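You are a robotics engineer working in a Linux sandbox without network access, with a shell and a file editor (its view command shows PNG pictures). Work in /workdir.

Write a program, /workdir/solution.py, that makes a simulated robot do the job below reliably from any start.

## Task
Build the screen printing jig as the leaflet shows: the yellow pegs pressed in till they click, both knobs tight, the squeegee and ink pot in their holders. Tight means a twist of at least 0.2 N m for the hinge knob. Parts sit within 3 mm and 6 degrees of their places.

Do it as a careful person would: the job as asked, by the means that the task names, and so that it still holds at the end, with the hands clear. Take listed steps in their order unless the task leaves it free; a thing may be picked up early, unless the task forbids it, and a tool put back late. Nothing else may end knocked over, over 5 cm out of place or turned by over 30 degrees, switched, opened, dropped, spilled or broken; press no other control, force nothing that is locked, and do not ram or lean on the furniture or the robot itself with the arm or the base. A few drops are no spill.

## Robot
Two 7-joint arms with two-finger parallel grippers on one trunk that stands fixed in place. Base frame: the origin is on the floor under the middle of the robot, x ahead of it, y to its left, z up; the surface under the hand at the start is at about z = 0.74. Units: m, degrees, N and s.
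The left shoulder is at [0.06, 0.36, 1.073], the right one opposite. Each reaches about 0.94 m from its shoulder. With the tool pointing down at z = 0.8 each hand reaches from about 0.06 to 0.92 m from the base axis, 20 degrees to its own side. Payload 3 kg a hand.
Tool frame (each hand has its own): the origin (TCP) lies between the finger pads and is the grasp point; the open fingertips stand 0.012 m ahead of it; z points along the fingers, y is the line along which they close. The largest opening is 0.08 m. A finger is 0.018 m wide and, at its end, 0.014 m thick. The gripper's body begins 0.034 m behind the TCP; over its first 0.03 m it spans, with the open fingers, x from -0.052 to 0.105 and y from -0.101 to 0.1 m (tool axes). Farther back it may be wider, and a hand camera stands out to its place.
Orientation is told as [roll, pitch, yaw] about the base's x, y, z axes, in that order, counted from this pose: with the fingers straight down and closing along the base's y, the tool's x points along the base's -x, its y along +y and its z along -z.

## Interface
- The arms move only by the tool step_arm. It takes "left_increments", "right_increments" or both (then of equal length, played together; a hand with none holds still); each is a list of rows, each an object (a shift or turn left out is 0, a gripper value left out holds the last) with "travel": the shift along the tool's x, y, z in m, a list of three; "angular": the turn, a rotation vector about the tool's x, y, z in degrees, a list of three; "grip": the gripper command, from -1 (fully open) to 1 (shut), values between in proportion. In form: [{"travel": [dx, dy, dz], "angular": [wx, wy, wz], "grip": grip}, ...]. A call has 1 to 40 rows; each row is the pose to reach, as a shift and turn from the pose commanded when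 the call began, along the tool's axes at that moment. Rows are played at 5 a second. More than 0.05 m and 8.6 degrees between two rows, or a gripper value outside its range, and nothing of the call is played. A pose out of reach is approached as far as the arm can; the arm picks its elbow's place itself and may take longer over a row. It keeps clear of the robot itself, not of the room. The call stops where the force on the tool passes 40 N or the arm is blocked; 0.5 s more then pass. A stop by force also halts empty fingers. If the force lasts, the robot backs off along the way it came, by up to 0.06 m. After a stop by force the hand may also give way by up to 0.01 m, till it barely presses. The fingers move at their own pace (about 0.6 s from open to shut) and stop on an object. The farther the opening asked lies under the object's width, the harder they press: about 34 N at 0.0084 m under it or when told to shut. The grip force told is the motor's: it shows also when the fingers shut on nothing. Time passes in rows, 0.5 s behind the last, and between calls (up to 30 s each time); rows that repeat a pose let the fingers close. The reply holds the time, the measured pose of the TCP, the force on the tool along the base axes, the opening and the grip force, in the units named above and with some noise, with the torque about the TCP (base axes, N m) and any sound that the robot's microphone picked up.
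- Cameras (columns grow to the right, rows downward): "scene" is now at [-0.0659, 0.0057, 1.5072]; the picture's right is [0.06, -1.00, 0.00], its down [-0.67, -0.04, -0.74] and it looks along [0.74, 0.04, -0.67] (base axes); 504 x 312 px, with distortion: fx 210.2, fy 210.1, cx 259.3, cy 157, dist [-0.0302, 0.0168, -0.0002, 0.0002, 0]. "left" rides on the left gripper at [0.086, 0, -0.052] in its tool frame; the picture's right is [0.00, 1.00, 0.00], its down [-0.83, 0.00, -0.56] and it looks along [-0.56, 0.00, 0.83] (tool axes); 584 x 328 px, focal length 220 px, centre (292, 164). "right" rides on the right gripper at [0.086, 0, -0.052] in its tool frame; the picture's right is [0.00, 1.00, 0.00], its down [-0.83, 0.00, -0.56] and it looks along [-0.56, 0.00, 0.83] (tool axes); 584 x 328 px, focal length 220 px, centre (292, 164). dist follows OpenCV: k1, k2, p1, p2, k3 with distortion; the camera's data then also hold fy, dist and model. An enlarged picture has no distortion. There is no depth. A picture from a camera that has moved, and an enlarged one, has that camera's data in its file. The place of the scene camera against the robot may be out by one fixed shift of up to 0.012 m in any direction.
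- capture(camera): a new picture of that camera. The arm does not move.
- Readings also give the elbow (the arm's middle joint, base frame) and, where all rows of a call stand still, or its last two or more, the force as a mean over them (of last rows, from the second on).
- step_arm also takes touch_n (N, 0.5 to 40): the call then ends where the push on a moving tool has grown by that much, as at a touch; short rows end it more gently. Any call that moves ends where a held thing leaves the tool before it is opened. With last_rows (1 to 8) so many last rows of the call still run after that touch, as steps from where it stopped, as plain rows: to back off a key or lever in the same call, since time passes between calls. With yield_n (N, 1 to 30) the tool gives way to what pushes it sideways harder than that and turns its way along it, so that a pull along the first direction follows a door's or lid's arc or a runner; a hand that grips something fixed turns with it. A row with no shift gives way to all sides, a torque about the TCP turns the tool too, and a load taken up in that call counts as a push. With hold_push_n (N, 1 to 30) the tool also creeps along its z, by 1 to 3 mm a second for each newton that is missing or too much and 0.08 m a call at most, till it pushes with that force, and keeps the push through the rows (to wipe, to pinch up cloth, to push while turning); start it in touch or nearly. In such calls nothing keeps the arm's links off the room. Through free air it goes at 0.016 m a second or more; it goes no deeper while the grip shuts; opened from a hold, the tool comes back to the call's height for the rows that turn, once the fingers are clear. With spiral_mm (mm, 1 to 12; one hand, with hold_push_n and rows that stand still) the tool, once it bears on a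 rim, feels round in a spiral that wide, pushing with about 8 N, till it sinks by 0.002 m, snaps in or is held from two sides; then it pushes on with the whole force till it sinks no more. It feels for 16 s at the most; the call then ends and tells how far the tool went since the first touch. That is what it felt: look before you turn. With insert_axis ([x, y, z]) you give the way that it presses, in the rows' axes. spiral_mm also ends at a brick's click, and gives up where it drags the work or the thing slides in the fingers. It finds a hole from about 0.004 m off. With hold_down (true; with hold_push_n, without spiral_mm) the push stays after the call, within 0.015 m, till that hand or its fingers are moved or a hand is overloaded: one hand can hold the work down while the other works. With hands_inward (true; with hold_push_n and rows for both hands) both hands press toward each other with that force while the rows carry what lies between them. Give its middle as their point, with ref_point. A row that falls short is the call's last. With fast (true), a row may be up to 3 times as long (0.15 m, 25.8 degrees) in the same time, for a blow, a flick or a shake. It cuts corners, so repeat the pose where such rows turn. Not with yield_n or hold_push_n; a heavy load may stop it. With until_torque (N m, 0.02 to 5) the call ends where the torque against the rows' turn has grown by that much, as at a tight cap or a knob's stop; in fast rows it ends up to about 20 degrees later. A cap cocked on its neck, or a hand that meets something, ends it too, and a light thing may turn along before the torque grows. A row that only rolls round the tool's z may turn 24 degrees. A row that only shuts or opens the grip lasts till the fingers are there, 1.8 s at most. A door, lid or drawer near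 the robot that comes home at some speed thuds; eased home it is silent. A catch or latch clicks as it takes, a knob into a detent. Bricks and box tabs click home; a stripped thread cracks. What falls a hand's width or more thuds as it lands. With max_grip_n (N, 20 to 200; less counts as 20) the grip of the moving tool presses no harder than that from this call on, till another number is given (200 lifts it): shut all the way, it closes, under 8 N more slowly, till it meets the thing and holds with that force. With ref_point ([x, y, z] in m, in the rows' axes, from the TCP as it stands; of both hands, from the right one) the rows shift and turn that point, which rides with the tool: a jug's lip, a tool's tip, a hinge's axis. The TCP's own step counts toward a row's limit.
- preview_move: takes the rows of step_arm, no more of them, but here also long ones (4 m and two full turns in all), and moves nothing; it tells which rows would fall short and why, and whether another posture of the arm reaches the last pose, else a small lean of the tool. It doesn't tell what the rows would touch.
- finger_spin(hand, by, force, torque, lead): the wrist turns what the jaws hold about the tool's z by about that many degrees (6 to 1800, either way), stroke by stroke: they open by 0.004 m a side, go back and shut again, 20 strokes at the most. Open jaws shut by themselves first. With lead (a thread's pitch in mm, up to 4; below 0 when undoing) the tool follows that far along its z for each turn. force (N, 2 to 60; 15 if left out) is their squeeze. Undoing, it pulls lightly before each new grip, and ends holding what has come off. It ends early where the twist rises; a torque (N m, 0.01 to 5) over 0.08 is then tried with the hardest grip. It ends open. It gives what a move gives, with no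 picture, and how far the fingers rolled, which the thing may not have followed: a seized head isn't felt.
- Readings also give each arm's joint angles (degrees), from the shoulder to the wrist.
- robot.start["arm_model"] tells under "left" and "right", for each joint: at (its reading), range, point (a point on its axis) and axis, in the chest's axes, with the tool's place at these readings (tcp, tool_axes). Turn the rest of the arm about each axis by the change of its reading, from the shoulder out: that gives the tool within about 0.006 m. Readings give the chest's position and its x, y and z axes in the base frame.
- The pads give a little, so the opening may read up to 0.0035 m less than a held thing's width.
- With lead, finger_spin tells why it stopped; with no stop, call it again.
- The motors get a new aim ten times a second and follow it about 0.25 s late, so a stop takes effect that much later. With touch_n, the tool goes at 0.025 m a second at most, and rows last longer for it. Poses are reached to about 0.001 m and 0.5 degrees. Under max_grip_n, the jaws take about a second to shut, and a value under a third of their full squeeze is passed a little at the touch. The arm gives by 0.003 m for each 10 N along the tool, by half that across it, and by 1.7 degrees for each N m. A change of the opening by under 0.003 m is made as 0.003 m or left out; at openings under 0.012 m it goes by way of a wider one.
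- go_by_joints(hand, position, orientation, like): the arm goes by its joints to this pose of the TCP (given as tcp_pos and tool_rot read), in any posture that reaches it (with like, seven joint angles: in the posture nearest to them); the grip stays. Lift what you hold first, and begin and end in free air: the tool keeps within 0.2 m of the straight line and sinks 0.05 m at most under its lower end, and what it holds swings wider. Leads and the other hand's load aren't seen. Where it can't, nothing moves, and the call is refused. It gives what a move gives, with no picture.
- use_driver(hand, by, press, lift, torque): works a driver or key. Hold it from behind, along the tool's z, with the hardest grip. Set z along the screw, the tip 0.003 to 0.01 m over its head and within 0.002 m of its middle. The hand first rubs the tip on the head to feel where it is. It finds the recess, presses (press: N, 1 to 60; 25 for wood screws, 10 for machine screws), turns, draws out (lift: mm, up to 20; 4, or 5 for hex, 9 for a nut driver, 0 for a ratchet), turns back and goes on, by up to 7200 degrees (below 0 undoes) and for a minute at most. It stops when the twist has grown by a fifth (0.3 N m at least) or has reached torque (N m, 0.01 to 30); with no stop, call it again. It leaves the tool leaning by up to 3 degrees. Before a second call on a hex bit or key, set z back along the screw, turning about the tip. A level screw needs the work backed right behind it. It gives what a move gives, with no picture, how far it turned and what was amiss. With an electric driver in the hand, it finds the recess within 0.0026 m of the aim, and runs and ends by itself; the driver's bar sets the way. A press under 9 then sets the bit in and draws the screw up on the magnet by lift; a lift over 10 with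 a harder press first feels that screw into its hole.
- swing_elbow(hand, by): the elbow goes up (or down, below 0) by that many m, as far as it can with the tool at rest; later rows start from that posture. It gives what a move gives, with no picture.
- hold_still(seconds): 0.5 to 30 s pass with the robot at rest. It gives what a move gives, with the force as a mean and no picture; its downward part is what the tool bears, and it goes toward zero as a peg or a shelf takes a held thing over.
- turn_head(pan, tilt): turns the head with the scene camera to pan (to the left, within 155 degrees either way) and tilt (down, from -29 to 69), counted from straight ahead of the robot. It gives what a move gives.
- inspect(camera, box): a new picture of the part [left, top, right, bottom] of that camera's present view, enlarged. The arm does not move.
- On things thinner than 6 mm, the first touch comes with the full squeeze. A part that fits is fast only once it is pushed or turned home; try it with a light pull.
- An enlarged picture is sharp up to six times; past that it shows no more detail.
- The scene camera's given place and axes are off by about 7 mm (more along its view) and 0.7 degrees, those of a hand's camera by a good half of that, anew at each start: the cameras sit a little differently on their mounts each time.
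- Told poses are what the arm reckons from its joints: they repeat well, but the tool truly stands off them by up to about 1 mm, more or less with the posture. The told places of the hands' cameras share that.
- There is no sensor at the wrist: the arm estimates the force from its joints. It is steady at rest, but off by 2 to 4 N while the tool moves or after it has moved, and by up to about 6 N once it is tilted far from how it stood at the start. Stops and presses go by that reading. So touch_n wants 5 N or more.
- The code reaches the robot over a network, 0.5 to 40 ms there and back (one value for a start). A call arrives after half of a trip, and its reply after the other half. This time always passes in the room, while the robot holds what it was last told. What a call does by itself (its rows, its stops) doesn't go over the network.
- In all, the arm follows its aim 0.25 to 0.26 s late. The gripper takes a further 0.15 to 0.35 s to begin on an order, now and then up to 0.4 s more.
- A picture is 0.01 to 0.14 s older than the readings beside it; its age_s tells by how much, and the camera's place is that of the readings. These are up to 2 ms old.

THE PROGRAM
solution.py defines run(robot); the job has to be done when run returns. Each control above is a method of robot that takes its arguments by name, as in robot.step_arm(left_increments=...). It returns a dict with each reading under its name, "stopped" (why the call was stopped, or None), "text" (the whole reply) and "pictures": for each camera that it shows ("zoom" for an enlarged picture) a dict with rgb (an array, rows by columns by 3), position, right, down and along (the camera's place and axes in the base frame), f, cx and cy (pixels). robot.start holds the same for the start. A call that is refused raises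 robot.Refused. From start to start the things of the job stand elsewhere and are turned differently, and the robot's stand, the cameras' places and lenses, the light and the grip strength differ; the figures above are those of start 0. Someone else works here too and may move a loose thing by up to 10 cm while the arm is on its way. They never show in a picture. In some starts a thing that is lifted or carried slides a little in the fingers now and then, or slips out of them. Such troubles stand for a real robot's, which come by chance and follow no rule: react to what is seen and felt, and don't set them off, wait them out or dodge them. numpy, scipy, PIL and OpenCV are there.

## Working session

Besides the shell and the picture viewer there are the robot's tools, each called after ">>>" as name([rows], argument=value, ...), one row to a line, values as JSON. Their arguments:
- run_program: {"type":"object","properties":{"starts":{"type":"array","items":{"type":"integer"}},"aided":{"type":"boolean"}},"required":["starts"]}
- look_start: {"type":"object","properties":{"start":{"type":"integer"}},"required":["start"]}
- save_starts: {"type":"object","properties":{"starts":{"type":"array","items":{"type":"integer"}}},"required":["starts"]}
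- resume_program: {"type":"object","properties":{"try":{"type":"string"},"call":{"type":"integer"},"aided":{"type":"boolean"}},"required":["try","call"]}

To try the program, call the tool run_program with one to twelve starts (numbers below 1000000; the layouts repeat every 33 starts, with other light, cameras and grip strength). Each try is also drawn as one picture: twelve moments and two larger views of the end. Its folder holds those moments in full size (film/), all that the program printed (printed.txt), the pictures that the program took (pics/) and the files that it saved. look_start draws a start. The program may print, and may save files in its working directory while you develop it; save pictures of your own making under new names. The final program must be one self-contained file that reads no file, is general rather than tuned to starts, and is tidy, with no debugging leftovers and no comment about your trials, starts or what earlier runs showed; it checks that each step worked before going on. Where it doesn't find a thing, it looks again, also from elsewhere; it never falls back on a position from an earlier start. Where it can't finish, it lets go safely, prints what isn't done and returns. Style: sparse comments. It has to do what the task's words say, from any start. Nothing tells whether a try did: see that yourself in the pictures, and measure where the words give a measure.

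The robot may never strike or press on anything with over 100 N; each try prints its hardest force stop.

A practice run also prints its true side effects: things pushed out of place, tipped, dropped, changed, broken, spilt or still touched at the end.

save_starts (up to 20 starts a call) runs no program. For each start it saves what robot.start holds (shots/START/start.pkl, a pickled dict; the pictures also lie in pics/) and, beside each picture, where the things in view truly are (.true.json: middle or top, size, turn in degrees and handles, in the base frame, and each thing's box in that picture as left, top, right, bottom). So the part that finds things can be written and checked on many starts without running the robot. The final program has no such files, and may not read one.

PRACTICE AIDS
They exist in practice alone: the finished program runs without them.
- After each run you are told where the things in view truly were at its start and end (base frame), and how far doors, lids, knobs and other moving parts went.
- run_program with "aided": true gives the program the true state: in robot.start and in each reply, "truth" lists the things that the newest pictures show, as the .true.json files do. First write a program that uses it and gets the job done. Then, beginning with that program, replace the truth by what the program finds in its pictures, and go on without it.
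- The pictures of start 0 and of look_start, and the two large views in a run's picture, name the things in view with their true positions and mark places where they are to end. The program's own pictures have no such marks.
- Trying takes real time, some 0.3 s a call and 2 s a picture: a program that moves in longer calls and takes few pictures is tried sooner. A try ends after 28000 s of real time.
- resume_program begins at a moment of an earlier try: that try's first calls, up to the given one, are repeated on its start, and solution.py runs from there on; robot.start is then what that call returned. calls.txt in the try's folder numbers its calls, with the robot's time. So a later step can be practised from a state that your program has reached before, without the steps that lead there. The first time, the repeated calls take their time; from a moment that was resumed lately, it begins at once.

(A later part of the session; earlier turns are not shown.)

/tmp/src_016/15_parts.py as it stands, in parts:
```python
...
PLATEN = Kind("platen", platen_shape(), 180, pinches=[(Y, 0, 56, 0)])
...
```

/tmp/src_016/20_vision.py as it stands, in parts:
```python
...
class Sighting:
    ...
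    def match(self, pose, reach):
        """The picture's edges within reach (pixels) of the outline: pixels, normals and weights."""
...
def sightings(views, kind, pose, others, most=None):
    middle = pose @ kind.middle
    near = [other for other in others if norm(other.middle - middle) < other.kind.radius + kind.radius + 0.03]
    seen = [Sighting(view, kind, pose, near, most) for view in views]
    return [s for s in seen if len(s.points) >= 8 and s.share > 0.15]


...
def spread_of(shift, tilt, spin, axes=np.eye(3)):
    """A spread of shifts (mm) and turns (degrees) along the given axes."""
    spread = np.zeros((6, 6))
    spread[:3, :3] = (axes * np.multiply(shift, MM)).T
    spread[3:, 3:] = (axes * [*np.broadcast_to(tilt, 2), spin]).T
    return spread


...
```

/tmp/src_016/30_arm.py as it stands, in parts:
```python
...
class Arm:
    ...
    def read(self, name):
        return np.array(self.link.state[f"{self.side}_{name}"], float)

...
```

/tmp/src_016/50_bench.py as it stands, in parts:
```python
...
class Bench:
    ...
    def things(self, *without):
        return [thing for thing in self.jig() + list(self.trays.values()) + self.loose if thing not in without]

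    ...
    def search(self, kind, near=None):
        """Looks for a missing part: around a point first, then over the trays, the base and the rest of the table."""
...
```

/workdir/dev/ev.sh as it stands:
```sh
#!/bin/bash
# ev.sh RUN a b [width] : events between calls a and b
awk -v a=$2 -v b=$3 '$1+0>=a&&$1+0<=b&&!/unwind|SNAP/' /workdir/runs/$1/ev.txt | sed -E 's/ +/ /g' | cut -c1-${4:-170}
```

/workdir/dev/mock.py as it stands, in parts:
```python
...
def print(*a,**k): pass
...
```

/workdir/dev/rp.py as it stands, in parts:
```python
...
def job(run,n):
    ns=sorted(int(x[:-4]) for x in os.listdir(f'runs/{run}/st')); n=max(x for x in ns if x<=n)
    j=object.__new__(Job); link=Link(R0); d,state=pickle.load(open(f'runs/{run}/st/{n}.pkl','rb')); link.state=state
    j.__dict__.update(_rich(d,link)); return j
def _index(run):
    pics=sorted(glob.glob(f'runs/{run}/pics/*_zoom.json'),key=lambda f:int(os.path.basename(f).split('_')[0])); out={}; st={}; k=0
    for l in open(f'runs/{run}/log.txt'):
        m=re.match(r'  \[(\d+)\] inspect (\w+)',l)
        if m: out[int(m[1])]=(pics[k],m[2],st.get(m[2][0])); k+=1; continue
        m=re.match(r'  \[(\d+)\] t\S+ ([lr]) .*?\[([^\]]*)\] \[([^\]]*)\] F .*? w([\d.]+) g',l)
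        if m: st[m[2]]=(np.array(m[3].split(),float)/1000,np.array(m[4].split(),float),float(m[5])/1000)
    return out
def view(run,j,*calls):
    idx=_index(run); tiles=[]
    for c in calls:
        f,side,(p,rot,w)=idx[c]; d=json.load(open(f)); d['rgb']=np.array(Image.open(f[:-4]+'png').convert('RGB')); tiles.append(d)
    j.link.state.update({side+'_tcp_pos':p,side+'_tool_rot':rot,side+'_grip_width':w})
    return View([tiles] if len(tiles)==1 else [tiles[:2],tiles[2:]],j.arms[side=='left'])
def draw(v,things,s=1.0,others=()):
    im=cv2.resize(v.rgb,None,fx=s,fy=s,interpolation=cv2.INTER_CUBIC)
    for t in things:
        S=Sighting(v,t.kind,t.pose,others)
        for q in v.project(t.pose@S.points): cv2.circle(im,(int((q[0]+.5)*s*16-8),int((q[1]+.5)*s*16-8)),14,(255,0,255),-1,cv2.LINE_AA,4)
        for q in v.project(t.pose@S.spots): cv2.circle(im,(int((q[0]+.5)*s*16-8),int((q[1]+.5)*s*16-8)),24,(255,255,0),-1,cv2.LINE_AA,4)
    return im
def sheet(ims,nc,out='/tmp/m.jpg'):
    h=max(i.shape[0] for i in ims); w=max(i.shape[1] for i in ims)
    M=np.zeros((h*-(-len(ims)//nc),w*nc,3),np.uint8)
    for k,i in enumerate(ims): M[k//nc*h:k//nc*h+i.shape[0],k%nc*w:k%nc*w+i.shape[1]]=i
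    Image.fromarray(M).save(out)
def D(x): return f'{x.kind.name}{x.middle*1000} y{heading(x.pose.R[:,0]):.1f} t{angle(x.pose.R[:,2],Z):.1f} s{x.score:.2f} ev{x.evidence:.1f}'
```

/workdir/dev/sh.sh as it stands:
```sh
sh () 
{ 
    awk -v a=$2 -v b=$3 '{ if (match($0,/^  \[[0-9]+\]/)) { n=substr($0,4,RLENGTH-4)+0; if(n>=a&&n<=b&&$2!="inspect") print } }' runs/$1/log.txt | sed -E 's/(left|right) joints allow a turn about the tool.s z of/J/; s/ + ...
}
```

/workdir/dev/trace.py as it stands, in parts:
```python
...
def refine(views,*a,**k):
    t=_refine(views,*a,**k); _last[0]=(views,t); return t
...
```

```bash
cd /workdir && . dev/sh.sh; dev/ev.sh 016_start1 195 262; sh 016_start1 206 250 230
```

```text
195 t361 = look_in_hand hidden in [-2.9 0.0 7.4][-0.0 -90.0 -0.0] 
197 t366 = grip w13.3 peg[656.1 -224.1 755.5] y10.0 t90.4 s0.84 
206 t380 = look_in_hand peg[581.3 -52.2 784.5] y135.4 t1.6 s0.81 e[1.3 -0.2 -0.5] in [-0.5 0.1 24.1][-179.9 -0.0 -2.5] 
206 t380 = follow_base base[669.3 -50.9 773.3] y0.5 t0.0 s0.75 e[-0.7 1.0 0.3] 
206 t380 = line_up [580.8 -52.0 770.4] yaw-44 tilt2 
239 t408 = press 31 False 
239 t408 = insert True off[0.6 0.1 -2.6] 
241 t411 > press_home peg[581.6 -51.9 755.7] y135.7 t1.8 s1.00 e[-3.4 0.1 -10.3] seat[-88 0 -9]
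255 t433 = press 31 False 
257 t436 > recover 
261 t441 = follow_base base[669.7 -51.5 773.3] y0.4 t0.0 s0.82 e[-0.3 0.5 0.3] 
 [207] t381(2.3) l step_a4 [580.8 -52. 786.7] [ -0.1 1.3 -44.6] F [-0.5 0.9 1.9] T [-0.2 0.02 0.14] w13.3 g26 q58,46,-22,97,24,42,-20 
 [208] t385(4.6) l step_a20 {'touch_n': 6} [581.1 -51.8 778.1] [ -0.1 1.3 -44.6] F [-0.2 0.4 1.7] T [-0.32 0.01 -0.02] w13.3 g26 q58,47,-21,97,24,42,-20 stopped in row 14: TOUCH~line
 [209] t386(1.4) l step_a1 [580.6 -51.8 778.1] [ -0.1 1.7 -44.6] F [1.3 0.1 4.8] T [-0.41 -0.01 -0.03] w13.3 g26 q58,48,-21,96,24,42,-20 
 [210] t386(1.1) l step_a1 [580.6 -51.8 778.1] [ 0. 1.8 -44.6] F [-0.2 3.1 9.5] T [-0.37 0.02 -0.06] w13.3 g26 q58,48,-21,96,24,42,-20 
 [211] t387(1.2) l step_a1 [580.6 -51.7 778.1] [ -0.1 1.7 -44.6] F [-0.9 1.8 12.5] T [-0.4 0.05 -0.04] w13.3 g27 q58,48,-21,96,24,42,-20 
 [212] t388(1.1) l step_a1 [580.6 -51.7 778.1] [ -0.1 1.7 -44.6] F [-2.6 3.1 16.8] T [-0.37 0.11 -0.05] w13.3 g26 q58,48,-21,96,24,42,-20 
 [213] t388(1.3) l step_a1 [580.6 -51.6 778.1] [ -0.1 1.4 -44.6] F [-1.2 1.4 19.7] T [-0.41 0.08 -0.05] w13.3 g26 q58,47,-21,97,24,42,-20 
 [214] t389(1.2) l step_a1 [580.8 -51.7 778. ] [ -0.1 1.4 -44.6] F [-2.2 2.3 23.4] T [-0.37 0.11 -0.04] w13.3 g26 q58,47,-21,97,24,42,-20 
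 [215] t390(1.2) l step_a1 [581.2 -52.2 777.5] [ -0.1 1.3 -44.6] F [ 0. 1.4 24.9] T [-0.34 0.08 -0.05] w13.3 g26 q57,48,-21,97,24,42,-20 
 [216] t390(1.3) l step_a1 [581.7 -52.4 776.9] [ -0.1 1.1 -44.6] F [ 0.3 0. 27.3] T [-0.35 0.02 0.08] w13.3 g26 q57,48,-21,97,24,41,-20 
 [217] t391(1.2) l step_a1 [582. -53. 776.] [ -0.1 1. -44.6] F [ 0.3 0.1 27.2] T [-0.36 0. 0.14] w13.3 g27 q57,48,-21,96,24,41,-20 
 [218] t392(1.2) l step_a1 [581.9 -52.8 774.2] [ -0.1 0.9 -44.6] F [ 1.3 -0.9 27.3] T [-0.38 -0.01 0.1 ] w13.3 g26 q57,48,-21,97,24,41,-20 
 [219] t393(1.7) l step_a1 [580.4 -49.8 767.5] [ 0.1 1.3 -44.5] F [-0.5 1.4 2.3] T [-0.21 0.11 0.03] w13.9 g26 q57,48,-21,97,24,41,-20 stops so far: 1, the hardest at 58 N | stopped in row 1: the force on the tool passed its limit
 [220] t394(1.3) l step_a1 [580.6 -51.2 767.8] [ 0.1 1.3 -44.5] F [-1.9 4.4 6.5] T [-0.24 0.1 0.02] w13.9 g26 q57,48,-21,97,24,41,-20 stops so far: 1, the hardest at 58 N
 [221] t394(1.2) l step_a1 [580.6 -51.3 767.7] [ 0. 1. -44.4] F [-1.5 2.7 9.8] T [-0.26 0.1 0.07] w13.9 g26 q57,48,-21,97,24,40,-20 stops so far: 1, the hardest at 58 N
 [222] t395(1.2) l step_a1 [580.8 -51.4 767.7] [ 0. 0.9 -44.4] F [-3.4 3.4 15.2] T [-0.08 -0.23 0.12] w13.9 g26 q57,48,-21,97,24,40,-20 stops so far: 1, the hardest at 58 N
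 [223] t396(1.3) l step_a1 [580.9 -51.5 767.7] [ 0. 0.7 -44.4] F [-1.7 2.4 17.5] T [-0.52 -0.1 -0.07] w13.9 g26 q57,48,-20,97,24,40,-20 stops so far: 1, the hardest at 58 N
 [224] t397(1.3) l step_a1 [581. -51.7 767.7] [ 0.1 0.6 -44.4] F [ 0.4 3.3 19.6] T [-0.27 0.16 0.04] w13.9 g26 q57,48,-20,97,24,40,-20 stops so far: 1, the hardest at 58 N
 [225] t397(1.3) l step_a1 [581.5 -51.9 767.9] [ 0.1 0.4 -44.4] F [ 0.8 4.3 21.8] T [-0.52 0.15 -0.09] w13.9 g26 q57,48,-20,97,24,40,-20 stops so far: 1, the hardest at 58 N
 [226] t398(1.3) l step_a1 [581.6 -52.1 767.8] [ 0.1 0.3 -44.4] F [-2.6 5. 28.3] T [-0.35 0.13 0.06] w13.9 g26 q57,48,-20,97,24,39,-20 stops so far: 1, the hardest at 58 N
 [227] t399(1.9) l step_a1 [581.3 -52.4 767.8] [ 0.1 0.1 -44.5] F [-0.4 0.9 1.4] T [-0.14 0.01 -0.03] w13.9 g26 q57,48,-20,97,24,39,-20 stops so far: 2, the hardest at 58 N | stopped in row 1: the force on the tool passed its limi
 [228] t400(1.3) l step_a1 [581. -51.8 767.8] [ 0. -0.2 -44.3] F [ 1.5 -2.2 3.9] T [-0.21 0.19 0.03] w13.9 g26 q57,48,-20,98,24,38,-20 stops so far: 2, the hardest at 58 N
 [229] t400(1.4) l step_a1 [581.1 -51.8 767.8] [ 0. 0. -44.4] F [-3.1 -0.3 9.3] T [ 0.08 0.09 -0.01] w13.9 g26 q57,48,-20,98,24,39,-20 stops so far: 2, the hardest at 58 N
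 [230] t401(1.4) l step_a1 [581.1 -51.8 767.8] [ 0. -0.2 -44.4] F [-1.1 -2. 12.5] T [ 0.08 -0.01 -0.01] w13.9 g26 q57,48,-20,98,24,38,-21 stops so far: 2, the hardest at 58 N
 [231] t402(1.4) l step_a1 [581.2 -51.9 767.8] [ 0. -0.2 -44.4] F [-2.9 0.7 16.9] T [-0.19 0.26 -0.06] w13.9 g26 q57,48,-20,98,24,38,-20 stops so far: 2, the hardest at 58 N
 [232] t403(1.3) l step_a1 [581.3 -51.9 767.8] [ -0.1 -0.3 -44.4] F [-3.1 -2.3 18.8] T [ 0.08 -0.15 0.07] w13.9 g26 q57,48,-20,98,24,38,-21 stops so far: 2, the hardest at 58 N
 [233] t403(1.4) l step_a1 [581.4 -52. 767.8] [ 0.1 -0.3 -44.4] F [-0.5 -0.1 23.6] T [-0.33 0.35 -0.07] w13.9 g26 q57,48,-20,98,24,38,-20 stops so far: 2, the hardest at 58 N
 [234] t404(1.7) l step_a1 [581.4 -51.9 767.8] [ 0. -0.2 -44.4] F [-0.1 0.1 1.9] T [-0.21 0.01 -0.05] w13.9 g26 q57,48,-20,98,24,38,-20 stops so far: 3, the hardest at 58 N | stopped in row 1: the force on the tool passed its limi
 [235] t405(1.3) l step_a1 [581.3 -51.9 767.8] [ 0. -0.4 -44.3] F [ 1.2 -1.7 5.1] T [-0.17 0.02 -0.07] w13.9 g26 q57,48,-20,98,24,38,-20 stops so far: 3, the hardest at 58 N
 [236] t406(1.6) l step_a1 [581.3 -51.9 767.8] [ 0.1 -0.4 -44.3] F [ 0.3 -0.8 9.3] T [-0.18 0.15 -0.12] w13.9 g26 q57,48,-20,98,24,38,-20 stops so far: 3, the hardest at 58 N
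 [237] t407(1.4) l step_a1 [581.4 -51.9 767.8] [ 0. -0.5 -44.3] F [-1.9 -2.4 11.6] T [ 0.09 -0.15 -0.14] w13.9 g26 q56,48,-20,98,24,38,-20 stops so far: 3, the hardest at 58 N
 [238] t407(1.4) l step_a1 [581.4 -51.9 767.9] [ 0.1 -0.6 -44.3] F [ 0.3 0.3 15.4] T [-0.16 0.23 -0.06] w13.9 g26 q56,48,-20,98,24,38,-20 stops so far: 3, the hardest at 58 N
 [239] t408(1.2) l step_a1 [581.4 -51.9 767.8] [ 0.1 -0.2 -44.3] F [ 0.3 -0.2 0.7] T [-0.12 0.06 -0.12] w13.9 g26 q56,48,-20,98,24,38,-20 stops so far: 3, the hardest at 58 N
 [240] t409(1.1) l step_a1 [582.2 -51.9 767.5] [ 0.1 -0.2 -44.4] F [-0.3 -0.4 0.6] T [-0.1 0.13 -0.09] w24.8 g0 q56,48,-20,98,24,38,-20 stops so far: 3, the hardest at 58 N
 [241] t411(1.5) l step_a7 [581.5 -51.6 807.4] [ 0.1 -0.2 -44.4] F [-0.2 -0.3 -0.7] T [-0.1 -0.11 -0.1 ] w24.8 g0 q57,43,-21,99,22,41,-19 stops so far: 3, the hardest at 58 N
 [242] t416(3.4) l step_a21 [ 460.1 519.8 1019.7] [-0.1 0.1 0.2] F [-0.9 0.5 1.4] T [-0.18 -0.1 0.03] w24.8 g0 q32,-27,-52,143,-25,56,-2 stops so far: 3, the hardest at 58 N
 [243] t418(1.6) l go_by_0 [ 460.2 519.9 1019.5] [0.1 0.1 0.1] F [0.4 0.1 1.1] T [ 0.02 0.05 -0.02] w24.8 g0 q-23,-16,1,145,0,52,-22 stops so far: 3, the hardest at 58 N
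 [244] t422(3.0) r step_a17 [580.4 -51.8 810.8] [-0.1 -0.2 75. ] F [ 1.6 -1.5 -0.1] T [0.1 0.11 0.04] w0.0 g20 q33,32,-2,115,2,33,-46 stops so far: 3, the hardest at 58 N
 [245] t426(3.2) r step_a22 {'touch_n': 6} [581.6 -51.8 790.7] [-0.1 -0.2 75. ] F [ 1.1 -2.1 3. ] T [ 0.18 0.17 -0.07] w0.0 g20 q32,35,-2,114,2,31,-46 stops so far: 3, the hardest at 58 N | stopped in row 17: TOUCH~line
 [246] t427(1.1) r step_a1 [580.7 -52.8 790.4] [-0.2 -0.2 75. ] F [ 0.8 -1.4 4.9] T [ 0.16 0.26 -0.13] w0.0 g21 q32,35,-2,114,2,30,-46 stops so far: 3, the hardest at 58 N
 [247] t428(1.3) r step_a1 [581.4 -51.8 790.1] [-0.2 -0.3 75. ] F [ 0.5 -1.8 8.3] T [ 0.17 0.29 -0.12] w0.0 g20 q32,35,-2,114,2,30,-46 stops so far: 3, the hardest at 58 N
 [248] t428(1.1) r step_a1 [581.5 -51.6 789.9] [-0.1 0.1 75. ] F [ 0.9 -1. 10.2] T [ 0.12 0.21 -0.06] w0.0 g20 q33,35,-2,114,2,31,-46 stops so far: 3, the hardest at 58 N
 [249] t429(1.0) r step_a1 [581.6 -51.2 789.5] [-0.2 0. 75. ] F [ 0.2 -1.3 14.2] T [ 0.13 0.24 -0.12] w0.0 g21 q33,35,-2,114,2,31,-46 stops so far: 3, the hardest at 58 N
 [250] t430(1.1) r step_a1 [581.7 -51.1 789.4] [-0.4 -0.1 75. ] F [ 0.7 -0.9 17.8] T [ 0.14 0.22 -0.08] w0.0 g20 q33,35,-2,114,2,30,-46 stops so far: 3, the hardest at 58 N
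```

```bash
cd /workdir && . dev/sh.sh; sh 016_start1 251 275 200 | sed 's/stops so far.*58 N//'; dev/ev.sh 016_start1 262 285; grep -h "= press 31" runs/016_start*/ev.txt | awk '{print $NF}' | sort | uniq -c; for s in 0 1 4 5 6 7 12; do echo "== $s"; grep -B1 "snap" runs/016_start$s/log.txt | grep "step_a" | sed -E 's/ +/ /g' | sed -E 's/.*\] t[0-9]+\([0-9.]+\) (.) step_a[0-9]+ \[([^]]*)\].* F \[([^]]*)\].* w([0-9.]+) g([0-9]+).*/\1 \2 F \3 w\4 g\5/' | paste - - ; done
```

```text
 [251] t430(1.0) r step_a1 [581.4 -51. 788.9] [-0.4 -0.2 75. ] F [ 1. -1.8 21. ] T [ 0.14 0.24 -0.07] w0.0 g20 q33,35,-2,114,2,30,-46 
 [252] t431(1.0) r step_a1 [581.4 -50.9 788.8] [-0.4 -0.1 75.1] F [-2. -3. 24.8] T [ 0.09 0.25 -0.07] w0.0 g20 q33,35,-2,114,2,30,-46 
 [253] t432(1.0) r step_a1 [581.3 -51. 788.8] [-0.6 -0.3 75.1] F [-0.2 -1.4 27.2] T [ 0.12 0.24 -0.08] w0.0 g20 q33,35,-2,114,2,30,-46 
 [254] t433(1.1) r step_a1 [581.3 -51. 788.7] [-0.6 -0.3 75.1] F [-1.8 -2.3 31.7] T [ 0.11 0.22 -0.07] w0.0 g20 q33,35,-2,114,2,30,-46 
 [255] t433(1.1) r step_a1 [580.5 -51.4 788.6] [ 0.1 0.3 75. ] F [ 1.2 -1. 2.9] T [0.13 0.19 0.05] w0.0 g20 q32,35,-2,114,2,31,-46 
 [256] t435(1.5) r step_a5 [580.5 -51.9 828.5] [ 0.1 0.2 75. ] F [ 1.8 -1.4 -0.1] T [ 0.06 0.25 -0.1 ] w0.0 g20 q32,30,-2,115,1,35,-45 
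 [257] t436(1.0) r step_a1 [580.5 -51.9 828.4] [ 0.1 0.3 75. ] F [ 1.8 -1.4 -0.1] T [ 0.07 0.28 -0.07] w79.9 g0 q32,30,-2,115,1,35,-45 
 [258] t437(0.5) r step_a1 [580.5 -51.8 828.5] [ 0.1 0.3 75. ] F [ 1.9 -1.5 -0.2] T [ 0.07 0.29 -0.08] w79.9 g0 q32,30,-2,115,1,35,-45 
 [259] t439(1.6) r step_a8 [580.2 -52. 878.8] [ 0.1 0.3 75. ] F [ 1.5 -1.6 -1. ] T [ 0.14 0.25 -0.04] w79.9 g0 q32,25,-2,115,1,40,-45 
 [260] t441(1.3) r step_a5 [668.8 -59.5 958.1] [ 0. 7.5 86.6] F [2.9 0.1 0.2] T [-0.07 0.29 0.03] w79.9 g0 q30,31,-2,90,-6,62,-56 
 [262] t445(3.1) r step_a16 [ 460.7 -520. 1019.3] [ 0.2 -0.4 0.4] F [1.9 0.9 0.1] T [ 0. 0.33 -0.02] w79.9 g0 q5,-18,-27,144,-10,52,-14 
 [263] t446(0.6) r go_by_0 [ 460.1 -520.1 1020.1] [ 0.2 0.2 -0.1] F [1.1 0.4 0.2] T [0. 0.21 0. ] w79.9 g0 q5,-18,-27,144,-10,53,-14 
 [264] t449(2.8) r step_a16 [582.6 -42.5 863.8] [-0.2 0.9 80.7] F [ 1.3 -1.2 0.1] T [ 0.07 0.13 -0.05] w79.9 g0 q34,27,-2,114,0,40,-50 
 [266] t453(2.7) r step_a15 [590.9 -54.7 866. ] [ 0.1 0.6 -19.5] F [ 1.2 -1.7 0.7] T [ 0.24 0.13 -0.01] w79.9 g0 q49,29,-20,113,15,41,39 
 [268] t457(2.6) r step_a14 [581.3 -52.3 811.6] [-0.3 0.1 74.9] F [1.6 0.5 0.3] T [0.02 0.27 0.01] w0.0 g21 q33,32,-2,115,2,33,-45 
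 [269] t461(4.0) r step_a22 {'touch_n': 6} [582. -52.6 788.6] [ 0.2 0.1 75.3] F [ 1.9 -0.4 0.6] T [0.02 0.26 0.01] w0.0 g21 q32,35,-1,114,2,31,-46  | stopped in row
 [270] t462(1.1) r step_a1 [581.5 -52.2 788.4] [ 0.1 0.1 75.3] F [ 1.6 -0.6 3.7] T [0.02 0.24 0.03] w0.0 g20 q32,35,-1,114,2,31,-46 
 [271] t463(1.1) r step_a1 [581.7 -51.7 788.2] [ 0. 0. 75.3] F [ 1.1 -0.2 7.5] T [0.05 0.21 0.13] w0.0 g20 q32,35,-1,114,2,31,-46 
 [272] t463(1.2) r step_a1 [581.4 -51.9 787.9] [ 0. -0.1 75.3] F [ 0.8 -0.5 9.3] T [0.04 0.26 0.12] w0.0 g20 q32,36,-1,114,2,31,-46 
 [273] t464(1.2) r step_a1 [581.3 -51.7 787.4] [ 0. -0.1 75.3] F [-0.7 -1.1 13.1] T [0.01 0.25 0.09] w0.0 g20 q32,36,-1,114,2,31,-46 
 [274] t465(1.2) r step_a1 [581.1 -51.9 786.9] [ 0. -0.1 75.4] F [-2.1 -0.9 17.2] T [0.02 0.29 0.14] w0.0 g20 q32,36,-1,114,2,30,-46 
 [275] t466(1.1) r step_a1 [581. -52.3 786.4] [ 0. -0.1 75.4] F [-2.9 -1.6 20.1] T [0.01 0.36 0.08] w0.0 g20 q32,36,-1,114,2,30,-46 
267 t453 = examine peg[583.1 -51.8 764.2] y-1.3 t10.5 s0.93 e[0.1 0.2 0.2] 
267 t453 > press_home peg[583.1 -51.8 764.2] y-1.3 t10.5 s0.93 e[0.1 0.2 0.2] seat[-88 0 -9]
277 t467 = press 31 True 
281 t470 = follow_base base[669.6 -51.7 773.3] y0.4 t0.0 s0.77 e[-0.4 0.3 0.3] 
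281 t470 = sits True peg[581.4 -52.4 759.2] y0.4 t3.3 s0.97 e[-0.6 -0.4 0.2] 
      9 False
     21 True
== 0
r 688. 87.8 770.2 F -2. -1.2 13.  w12.9 g34	r 687.7 87.8 768.3 F -3.1 -0.6 14.5 w12.9 g35
l 607. 88.1 773.6 F -0.4 3.4 21.1 w12.2 g34	l 607.1 88.4 769.9 F  3.2 2. 17.8 w12.2 g34
l 582.7 51.9 773.  F  2.3 2.3 15.  w12.9 g34	l 582.4 51.8 769.9 F  3.6 1.9 12.7 w12.9 g34
== 1
r 686.8 -14.7 772.2 F -2. -3. 19.3 w13.3 g26	r 686.7 -14.4 769.6 F  0.7 -2.6 18.3 w13.3 g26
l 606.6 -17. 774.3 F -3.2 0.6 15.5 w12.9 g26	l 606.7 -17.3 771.7 F  0.4 -1. 13.3 w12.9 g26
r 581. -52.3 786.4 F -2.9 -1.6 20.1 w0.0 g20	r 580.3 -53.2 783.  F -5.2 -3. 18.9 w0.0 g21
== 4
r  731.4 -115.4 770.5 F  0.6 -1.1 17.6 w13.1 g34	r  731.4 -115.3 768.7 F -3.3 -2.3 19.5 w13.1 g34
l  651.7 -116.8 774.3 F -5.2 1.4 14.3 w12.7 g34	l  651.6 -117. 770.9 F -4.5 1.4 12.  w12.7 g34
l  626.2 -153.4 772.8 F -2.5 -0.8 15.4 w13.1 g34	l  626.3 -153.2 769.  F -0.5 0.4 12.6 w13.1 g34
== 5
r 676.6 -13.7 772.9 F -1.8 -0.9 13.7 w12.4 g44	r 676.2 -13.6 770.5 F -1.8 -1.6 14.5 w12.4 g43
l 600.6 -15.6 772.3 F -2.5 0.7 14.3 w13.1 g44	l 600.9 -15.8 769.8 F -1.9 0.7 14.5 w13.1 g44
l 575.6 -51.8 773.6 F -3.6 2.7 21.5 w12.9 g44	l 575.5 -51.9 772.9 F -4.3 2.2 23.6 w12.9 g44
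== 6
r 668.8 5.4 774.1 F -2.9 -0.6 14.9 w12.8 g42	r 669. 5.4 772.6 F -2.2 0.4 15.2 w12.8 g42
l 668.7 -76. 776.  F -3.3 1.5 15.8 w12.8 g42	l 669. -76.1 772.8 F  0.7 0.1 12.6 w12.8 g42
l  706.8 -102.5 776.4 F -4.3 2.6 14.8 w12.8 g43	l  706.7 -102.4 772.9 F  0.9 -2.4 11.5 w12.8 g42
== 7
r  726.1 -114.2 774.  F -4.1 0.5 18.  w12.9 g25	r  726.3 -113.9 770.5 F -3.3 0.1 15.7 w12.9 g25
r  647. -114.5 771.8 F 2.4 1.9 7.1 w12.5 g25	r  647.1 -114.2 770.3 F -0.7 -0.2 11.2 w12.5 g25
r  621.2 -150.7 773.8 F -2. 0.8 17.  w12.9 g25	r  621.3 -150.8 770.4 F -0.9 1. 14.9 w12.9 g25
== 12
l 683.9 87.8 771.7 F -0.5 -1. 14.2 w13.0 g39	l 683.8 87.8 770.1 F -1.2 -1.2 14.3 w13.0 g39
l 602.9 88.8 773.2 F -1.7 -4.1 19.3 w12.2 g39	l 602.9 88.7 771.1 F -2.2 -2.7 20.  w12.2 g39
l 577.6 52. 773.4 F -3.3 -0.1 15.5 w12.6 g39	l 577.7 51.9 770.5 F -3.2 0.2 14.3 w12.6 g39
```

```bash
cd /workdir && cat > dev/ins.py <<'EOF'
import re,sys,glob,collections
out=collections.defaultdict(list)
for run in sys.argv[1:]:
    kind=None; z=None; state=0
    for l in open(run+'/log.txt'):
        m=re.search(r'## SNAP work_on (\w+)',l)
        if m: kind=m[1]
        m=re.search(r'## = line_up \[\S+ \S+ (\S+)\]',l)
        if m: z=float(m[1]); state=1; s=''
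        m=re.match(r'  \[(\d+)\] t\S+ [lr] step_a\d+ (\{.*?\})? *\[([^\]]*)\]',l)
        if m and state==1 and m[2] and 'touch_n' in m[2]: s=f'{float(m[3].split()[2])-z:.1f}'; state=2; n=m[1]
        elif m and state==2 and m[2] and 'spiral' in m[2]: s+=f'G{float(m[3].split()[2])-z:.1f}'
        m=re.search(r'## = insert (\w+) off\[(.*)\]',l)
        if m and state: out[kind].append(f'{run.split("start")[1]}@{n}:{s}>{m[2].split()[2]}'+'F'*(m[1]=='False')); state=0
for k,v in out.items(): print(k,' '.join(v[:24]))
EOF
python3 dev/ins.py runs/016_start*
```

```text
peg 0@103:6.1>-0.4 0@170:6.9>0.2 0@234:6.7>1.0 1@101:6.8>1.5 1@147:8.1G2.7>-0.4 1@208:7.7>-2.6 12@119:6.9>0.9 12@165:6.8>-0.0 12@249:6.8>1.6 4@96:6.8>-0.3 4@141:6.8>0.3 4@203:6.7>0.1 5@101:6.5>0.4 5@164:8.2G4.3>0.3 5@236:9.7G7.0>1.7 6@97:6.4>0.5 6@143:6.3>0.2 6@207:8.2G3.2>-1.1 7@150:6.6>0.0 7@217:5.7>-0.1 7@283:5.7>-0.3
bumper 0@263:0.1>-0.2 1@299:7.4>-0.1 12@277:1.0>-0.4 4@234:5.1>-0.3 5@300:7.5>-1.6 6@237:7.1>-0.6 7@313:-0.5>-1.1
platen 0@295:-0.6>-0.6 1@343:-0.2>-0.2 12@310:1.8>1.8 4@276:0.5>0.5 5@338:0.1>0.1 6@272:0.1>0.1 7@471:6.1>-0.5
shim 0@320:14.9>0.4 0@342:15.5>-0.0 1@387:15.9>-0.4 1@413:15.0>-0.1 12@335:16.1>0.2 12@358:15.3>0.2 4@302:48.5G1.1>1.1 4@325:14.8>-0.3 5@363:33.5>-0.3 5@399:15.2>0.3 6@297:15.1>0.1 6@320:15.3>-0.1 7@502:15.7>-1.3 7@524:15.3>-0.3
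block 0@368:7.0>0.3 0@390:7.2>-0.1 1@438:7.7>0.2 1@461:7.7>0.1 12@396:8.1>-0.3 12@422:8.8>-0.1 4@351:25.6>0.4 4@386:7.6>-0.1 5@425:7.1>0.0 5@447:8.0>-0.2 6@346:7.1>-0.4 6@368:6.9>-0.1 7@550:6.9>-0.1 7@573:7.9>-0.1
screen 0@416:0.7>0.7 1@487:0.2>0.2 12@479:0.3>0.3 4@412:1.1>1.1 5@473:0.7>0.7 6@395:0.3>0.3 7@599:0.3>0.3
keeper 0@440:-0.3>-0.3 0@462:-0.2>-0.2 1@511:0.1>0.1 1@559:-0.1>-0.1 12@503:0.1>0.1 12@556:-0.4>-0.4 4@437:16.3>-0.6 4@470:-0.6>-0.6 5@497:2.8>-0.4 5@526:-0.7>-0.7 6@419:-0.3>-0.3 6@440:-0.5>-0.5 7@623:0.3>0.3 7@645:-0.7>-0.7
knob 0@487:-0.2>-0.2 0@519:0.0>-0.0 1@584:-0.5>-0.5 1@617:-0.3>-0.3 12@581:0.0>0.0 12@613:-0.6>-0.6 4@494:-0.2>-0.2 4@524:-0.1>-0.1 5@551:-0.6>-0.6 5@583:-0.2>-0.2 6@465:0.0>-0.0 6@497:-0.1>-0.1 7@670:-0.5>-0.5 7@700:5.1G0.0>0.0
ink 0@554:5.8>1.1 0@660:10.3G9.5>9.5F 0@668:10.5G1.4>1.4 0@721:10.3G9.9>9.9F 0@729:10.6G1.2>1.2 0@783:10.6G10.2>10.2F 0@791:11.1G1.7>1.7 0@855:10.7G10.5>10.5F 0@863:10.5G0.9>0.9 0@923:10.7G10.3>10.3F 0@931:10.7G1.4>1.4 0@984:10.4G10.0>10.0F 0@992:10.7G1.3>1.3 0@1046:10.5G10.1>10.1F 0@1054:10.7G10.4>10.4F 0@1062:10.9G10.9>10.9F 1@652:0.3>0.3 1@832:0.2>0.2 12@649:0.1>0.1 4@558:0.1>0.1 5@618:1.5>1.0 5@903:0.6>0.6 6@532:8.5G0.9>0.9 7@735:1.0>1.0
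squeegee 0@596:-0.3>-0.3 1@688:19.8G15.4>15.2 1@742:21.6G-2.8>-2.8 12@670:19.5G-0.7>-0.7 4@614:-0.2>-0.2 5@646:-0.9>-0.9 6@553:19.9G-0.1>-0.1 7@755:19.5G-0.8>-0.8
```

```bash
cd /workdir && dev/ev.sh 016_start7 78 135 200;  dev/ev.sh 016_start7 405 482 200; grep -c . runs/016_start7/printed.txt; head -12 runs/016_start7/printed.txt
```

```text
78 t166 = follow_base base[709.9 -150.5 773.6] y0.3 t0.0 s0.87 e[-0.1 0.5 0.6] 
84 t182 = examine peg[812.3 -521.6 755.8] y-115.8 t90.0 s0.80 e[0.3 0.4 0.8] 
84 t182 > pick peg[812.3 -521.6 755.8] y-115.8 t90.0 s0.80 e[0.3 0.4 0.8] R hand over c4.6 w7 tilt8 at[8 0 -2] z[-1.0 0.0 -0.1]
86 t186 ! pick the peg is not where it was peg[812.3 -521.6 755.8] y-115.8 t90.0 s0.00
86 t186 > recover 
90 t193 = follow_base base[709.9 -150.4 773.6] y0.3 t0.0 s0.87 e[-0.1 0.6 0.6] 
94 t203 = examine peg[832.3 -474.9 756.2] y-123.0 t70.1 s0.56 e[-0.7 -0.9 1.2] 
94 t203 > pick peg[832.3 -474.9 756.2] y-123.0 t70.1 s0.56 e[-0.7 -0.9 1.2] R seat c3.4 w14 tilt25 at[-6 0 26] z[0.7 0.0 -0.7]
99 t214 = grip w12.7 peg[832.5 -473.3 756.2] y-121.7 t70.3 s0.52 e[-0.5 -0.3 1.2] 
103 t221 ! line_up the peg slipped out peg[832.5 -473.3 756.2] y-121.7 t70.3 s0.52
103 t221 > recover 
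107 t226 = follow_base base[709.7 -150.7 773.6] y0.3 t0.0 s0.88 e[-0.3 0.3 0.6] 
107 t226 > search peg [744 -183 825]
121 t243 = examine peg[653.5 -69.8 762.5] y-7.2 t90.0 s0.78 e[-0.5 0.2 0.5] 
121 t243 > pick peg[653.5 -69.8 762.5] y-7.2 t90.0 s0.78 e[-0.5 0.2 0.5] L hand over c3.7 w7 tilt0 at[7 0 -3] z[-1.0 0.0 -0.0]
128 t260 = grip w5.9 peg[654.5 -70.4 762.5] y-7.0 t90.3 s0.89 e[0.5 -0.4 0.5] 
130 t263 > hand_over L seat[17 36 -9]
131 t263 = look_in_hand hidden in [-2.3 0.0 7.0][126.9 -0.0 -127.6] 
132 t263 = meeting [680.0 0.0 834.0] yaw-90 tilt45 
135 t268 = look_in_hand hidden in [-2.3 0.0 7.0][126.9 -0.0 -127.6] 
409 t696 = examine 
409 t696 > recover 
411 t700 = follow_base base[682.3 -152.5 773.6] y0.2 t0.0 s0.89 e[0.3 0.5 0.6] 
411 t700 > search platen [1214 -106 758]
459 t753 = examine platen[852.8 -591.0 755.4] y2.8 t16.0 s0.91 e[-0.2 0.0 0.4] 
459 t753 > pick platen[852.8 -591.0 755.4] y2.8 t16.0 s0.91 e[-0.2 0.0 0.4] R seat c2.8 w56 tilt28 at[-8 0 22] z[0.4 0.0 -0.9]
464 t763 = grip w55.5 platen[852.9 -590.7 755.4] y2.9 t16.1 s0.82 e[-0.1 1.3 0.4] 
469 t770 = look_in_hand platen[658.7 -152.3 786.5] y0.2 t0.4 s0.90 e[-0.3 0.7 0.5] in [0.5 -0.1 23.8][0.2 -157.4 -0.4] 
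469 t770 = follow_base platen[658.7 -152.3 786.5] y0.2 t0.4 s0.90 e[-0.3 0.7 0.5] 
469 t770 = line_up [651.1 -152.6 777.7] yaw0 tilt23 
477 t780 = press 14 0.776 0.004 False 
477 t780 = insert True off[0.5 -0.3 -0.5] 
481 t782 = follow_base base[682.2 -152.2 773.6] y0.2 t0.0 s0.77 e[0.2 0.8 0.6] 
481 t782 = sits True platen[659.8 -152.6 762.4] y0.2 t0.2 s0.84 e[-0.2 1.4 0.4] 
16
Setback: the peg is not where it was.
Setback: the peg slipped out.
Setback: the platen has gone from its place.
Setback: the platen has gone from its place.
Setback: the platen has gone from its place.
Setback: the platen has gone from its place.
Setback: the base is not where it was.
Setback: the base is not where it was.
Setback: the base is not where it was.
Setback: the base is not where it was.
Setback: the base is not where it was.
Setback: the base is not where it was.
```

```bash
cd /workdir && dev/ev.sh 016_start7 325 411 200; grep -A12 "= stock_up" runs/016_start7/ev.txt | head -14 | cut -c1-120; dev/ev.sh 016_start1 684 750 200
```

```text
327 t602 = follow_base base[709.7 -150.4 773.6] y0.3 t0.0 s0.81 e[-0.3 0.6 0.6] 
327 t602 = sits True bumper[601.7 -150.8 759.3] y-179.7 t0.5 s0.93 e[-0.3 1.2 0.3] 
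327 t602 > draw_base_near 0.085
329 t605 = follow_base base[709.7 -150.1 773.6] y0.2 t0.0 s0.80 e[-0.3 0.9 0.6] 
337 t619 = follow_base base[682.3 -152.6 773.6] y0.2 t0.0 s0.89 e[0.3 0.4 0.6] 
337 t619 > search platen 
361 t642 = examine 
361 t642 > recover 
363 t647 = follow_base base[682.3 -152.6 773.6] y0.2 t0.0 s0.90 e[0.3 0.4 0.6] 
363 t647 > search platen [1064 -187 757]
377 t660 = examine 
377 t660 > recover 
379 t664 = follow_base base[682.4 -152.8 773.6] y0.2 t0.0 s0.90 e[0.4 0.2 0.6] 
379 t664 > search platen [1208 -222 754]
393 t678 = examine 
393 t678 > recover 
395 t682 = follow_base base[682.3 -152.6 773.6] y0.2 t0.0 s0.90 e[0.3 0.4 0.6] 
395 t682 > search platen [1201 -57 751]
409 t696 = examine 
409 t696 > recover 
411 t700 = follow_base base[682.3 -152.5 773.6] y0.2 t0.0 s0.89 e[0.3 0.5 0.6] 
411 t700 > search platen [1214 -106 758]
52 t87  = stock_up 
      screen[854.9 126.1 755.7] y0.3 t0.2 s0.79 e[1.9 -0.9 -0.3]
      ink pot[681.8 11.5 770.6] y9.8 t0.6 s0.71 e[0.8 -0.5 0.6]
      shim[685.5 261.7 760.0] y-0.2 t0.2 s0.82 e[1.5 -0.3 0.0]
      keeper[685.4 155.7 759.7] y180.0 t0.7 s0.75 e[1.4 -0.3 0.7]
      knob[706.0 108.8 757.0] y1.9 t1.4 s0.80 e[1.0 -0.2 0.0]
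      block[685.7 208.7 759.5] y-0.2 t0.5 s0.70 e[1.7 -0.3 0.5] cpu10
52 t87  > stock_up  R
68 t114  = stock_up 
      platen[852.9 -590.7 754.8] y2.9 t15.8 s0.89 e[-0.1 0.3 -0.2]
      shim[674.2 -505.1 760.0] y1.9 t0.5 s0.87 e[0.2 0.9 0.0]
      keeper[738.7 -583.5 749.8] y115.1 t2.9 s0.76 e[0.7 0.5 -1.2]
      peg[773.9 -525.2 755.7] y-73.4 t90.8 s0.87 e[-0.1 0.8 0.7]
      peg[812.3 -521.6 755.4] y-115.4 t90.7 s0.78 e[0.3 0.4 0.4]
686 t1476 = look_in_hand squeegee[773.9 -50.9 821.7] y90.1 t0.5 s0.97 e[-0.1 0.1 0.7] in [2.4 -0.3 47.7][-176.2 -0.4 34.7] 
686 t1476 = follow_base base[669.1 -49.5 773.3] y0.5 t0.0 s0.82 e[0.1 1.5 0.3] 
686 t1476 = line_up [774.0 -32.7 802.4] yaw-89 tilt22 
689 t1498 = grope False 
694 t1502 = press 14 0.800 0.004 False 
694 t1502 = insert True off[0.4 -2.9 15.2] 
698 t1505 = follow_base base[669.1 -49.5 773.3] y0.5 t0.0 s0.82 e[0.1 1.5 0.3] 
704 t1515 = sits False squeegee[774.0 -49.3 791.2] y91.4 t4.2 s0.37 e[-1.0 1.7 -3.8] 
704 t1515 > press_home squeegee[774.7 -51.5 800.1] y90.7 t0.4 s1.00 e[-0.3 -0.5 5.1] seat[105 0 2]
714 t1535 = press 14 False 
718 t1538 = follow_base base[669.1 -51.4 773.3] y0.6 t0.0 s0.65 e[0.1 -0.4 0.3] 
722 t1547 = sits False squeegee[774.6 -51.1 791.6] y89.6 t5.0 s0.60 e[-0.4 -0.1 -3.4] 
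722 t1547 > recover 
724 t1549 = follow_base base[669.5 -51.6 773.3] y0.6 t0.0 s0.51 e[0.5 -0.6 0.3] 
730 t1561 = examine squeegee[774.9 -51.9 794.1] y90.4 t13.8 s0.74 e[-0.1 -0.9 -0.9] 
730 t1561 > pick squeegee[774.9 -51.9 794.1] y90.4 t13.8 s0.74 e[-0.1 -0.9 -0.9] R seat c0.5 w18 tilt14 at[-5 0 41] z[0.0 0.0 -1.0]
735 t1573 = grip w18.0 squeegee[774.3 -50.9 794.1] y90.8 t14.2 s0.58 e[0.3 0.1 -0.9] 
740 t1578 = look_in_hand squeegee[774.1 -53.9 798.0] y90.5 t0.8 s0.58 e[0.1 0.1 -3.0] in [-0.0 0.9 67.7][-0.0 179.7 -1.4] 
740 t1578 = follow_base squeegee[774.1 -53.9 798.0] y90.5 t0.8 s0.58 e[0.1 0.1 -3.0] 
740 t1578 = line_up [774.3 -50.2 825.0] yaw91 tilt1 
743 t1587 = grope False 
743 t1587 = insert True off[-0.8 1.7 -2.8] 
747 t1590 = follow_base base[669.0 -51.0 773.3] y0.5 t0.0 s0.51 e[0.0 -0.0 0.3] 
747 t1590 = sits True squeegee[773.8 -50.5 784.1] y90.3 t0.9 s1.00 e[-0.2 0.5 0.1] 
747 t1590 > put_base_back 
747 t1590 > push R [524.7 -53.8 760.8] yaw-179 tilt35 [70 1 0] 0.080
```

```bash
cd /workdir && cat > /tmp/a.py <<'EOF'
exec(open('dev/rp.py').read())
run='016_start7'
for n in sorted(int(x[:-4]) for x in os.listdir(f'runs/{run}/st'))[:12]:
    j=job(run,n); print(n,[t.kind.name[:4] for t in j.loose])
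EOF
python3 /tmp/a.py; dev/ev.sh 016_start7 163 300 150 | grep "examine\|> pick\|search"
```

```text
68 ['scre', 'ink ', 'shim', 'keep', 'knob', 'bloc', 'plat', 'shim', 'keep', 'peg', 'peg', 'peg', 'bump', 'knob', 'sque', 'bloc']
78 ['scre', 'ink ', 'shim', 'keep', 'knob', 'bloc', 'plat', 'shim', 'keep', 'peg', 'peg', 'peg', 'bump', 'knob', 'sque', 'bloc']
90 ['scre', 'ink ', 'shim', 'keep', 'knob', 'bloc', 'shim', 'keep', 'peg', 'peg', 'bump', 'knob', 'sque', 'bloc', 'peg']
107 ['scre', 'ink ', 'shim', 'keep', 'knob', 'bloc', 'shim', 'keep', 'peg', 'peg', 'bump', 'knob', 'sque', 'bloc']
163 ['scre', 'ink ', 'shim', 'keep', 'knob', 'bloc', 'shim', 'keep', 'peg', 'peg', 'bump', 'knob', 'sque', 'bloc']
182 ['scre', 'ink ', 'shim', 'keep', 'knob', 'bloc', 'shim', 'keep', 'peg', 'bump', 'knob', 'sque', 'bloc', 'peg']
228 ['scre', 'ink ', 'shim', 'keep', 'knob', 'bloc', 'shim', 'keep', 'peg', 'bump', 'knob', 'sque', 'bloc']
248 ['scre', 'ink ', 'shim', 'keep', 'knob', 'bloc', 'shim', 'keep', 'bump', 'knob', 'sque', 'bloc', 'peg']
295 ['scre', 'ink ', 'shim', 'keep', 'knob', 'bloc', 'shim', 'keep', 'bump', 'knob', 'sque', 'bloc']
327 ['scre', 'ink ', 'shim', 'keep', 'knob', 'bloc', 'shim', 'keep', 'knob', 'sque', 'bloc']
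337 ['scre', 'ink ', 'shim', 'keep', 'knob', 'bloc', 'shim', 'keep', 'knob', 'sque', 'bloc']
363 ['scre', 'ink ', 'shim', 'keep', 'knob', 'bloc', 'shim', 'keep', 'knob', 'sque', 'bloc']
169 t323 = examine peg[722.7 -337.0 755.8] y-131.1 t89.9 s0.84 e[-0.3 1.0 0.8] 
169 t323 > pick peg[722.7 -337.0 755.8] y-131.1 t89.9 s0.84 e[-0.3 1.0 0.8] R set down c6.3 w14 tilt0 at[7 0 16] z[-1.0 0.0 -0.0]
189 t374 = examine peg[667.0 74.2 755.8] y-90.3 t90.0 s0.78 e[1.0 0.2 0.8] 
189 t374 > pick peg[667.0 74.2 755.8] y-90.3 t90.0 s0.78 e[1.0 0.2 0.8] L hand over c3.8 w7 tilt0 at[7 0 -3] z[-1.0 0.0 -0.0]
234 t445 = examine peg[773.7 -525.4 755.8] y-73.6 t90.0 s0.81 e[-0.3 0.6 0.8] 
234 t445 > pick peg[773.7 -525.4 755.8] y-73.6 t90.0 s0.81 e[-0.3 0.6 0.8] R set down c6.4 w14 tilt0 at[7 0 16] z[-1.0 0.0 -0.0]
255 t497 = examine peg[739.9 26.8 755.9] y-90.6 t90.0 s0.80 e[0.9 -0.2 0.9] 
255 t497 > pick peg[739.9 26.8 755.9] y-90.6 t90.0 s0.80 e[0.9 -0.2 0.9] L hand over c3.7 w7 tilt0 at[-7 0 -3] z[1.0 0.0 0.0]
```

```bash
cd /workdir && cat > /tmp/a.py <<'EOF'
exec(open('dev/rp.py').read())
run='016_start7'; j=job(run,78)
print([k for k in _index(run) if 78<k<95])
vs=[view(run,j,c) for c in _index(run) if 78<c<85]
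t=[t for t in j.loose if t.kind is PLATEN][0]; print(D(t))
o=j.things(t)
print([s.share for s in sightings(vs,PLATEN,t.pose,o)])
s=refine(vs,PLATEN,t.pose,spread_of(1.5,2,3),o); print(D(s))
sheet([draw(v,[s],1,o) for v in vs],2)
EOF
python3 /tmp/a.py
```

```text
[82, 84, 86, 90, 92, 94]
platen[ 852.86 -590.72  754.85] y2.9 t15.8 s0.89 ev200.9
[np.float64(0.5416000000000001), np.float64(0.26719999999999994)]
platen[ 852.96 -590.85  754.59] y2.8 t16.1 s0.51 ev15.8
```

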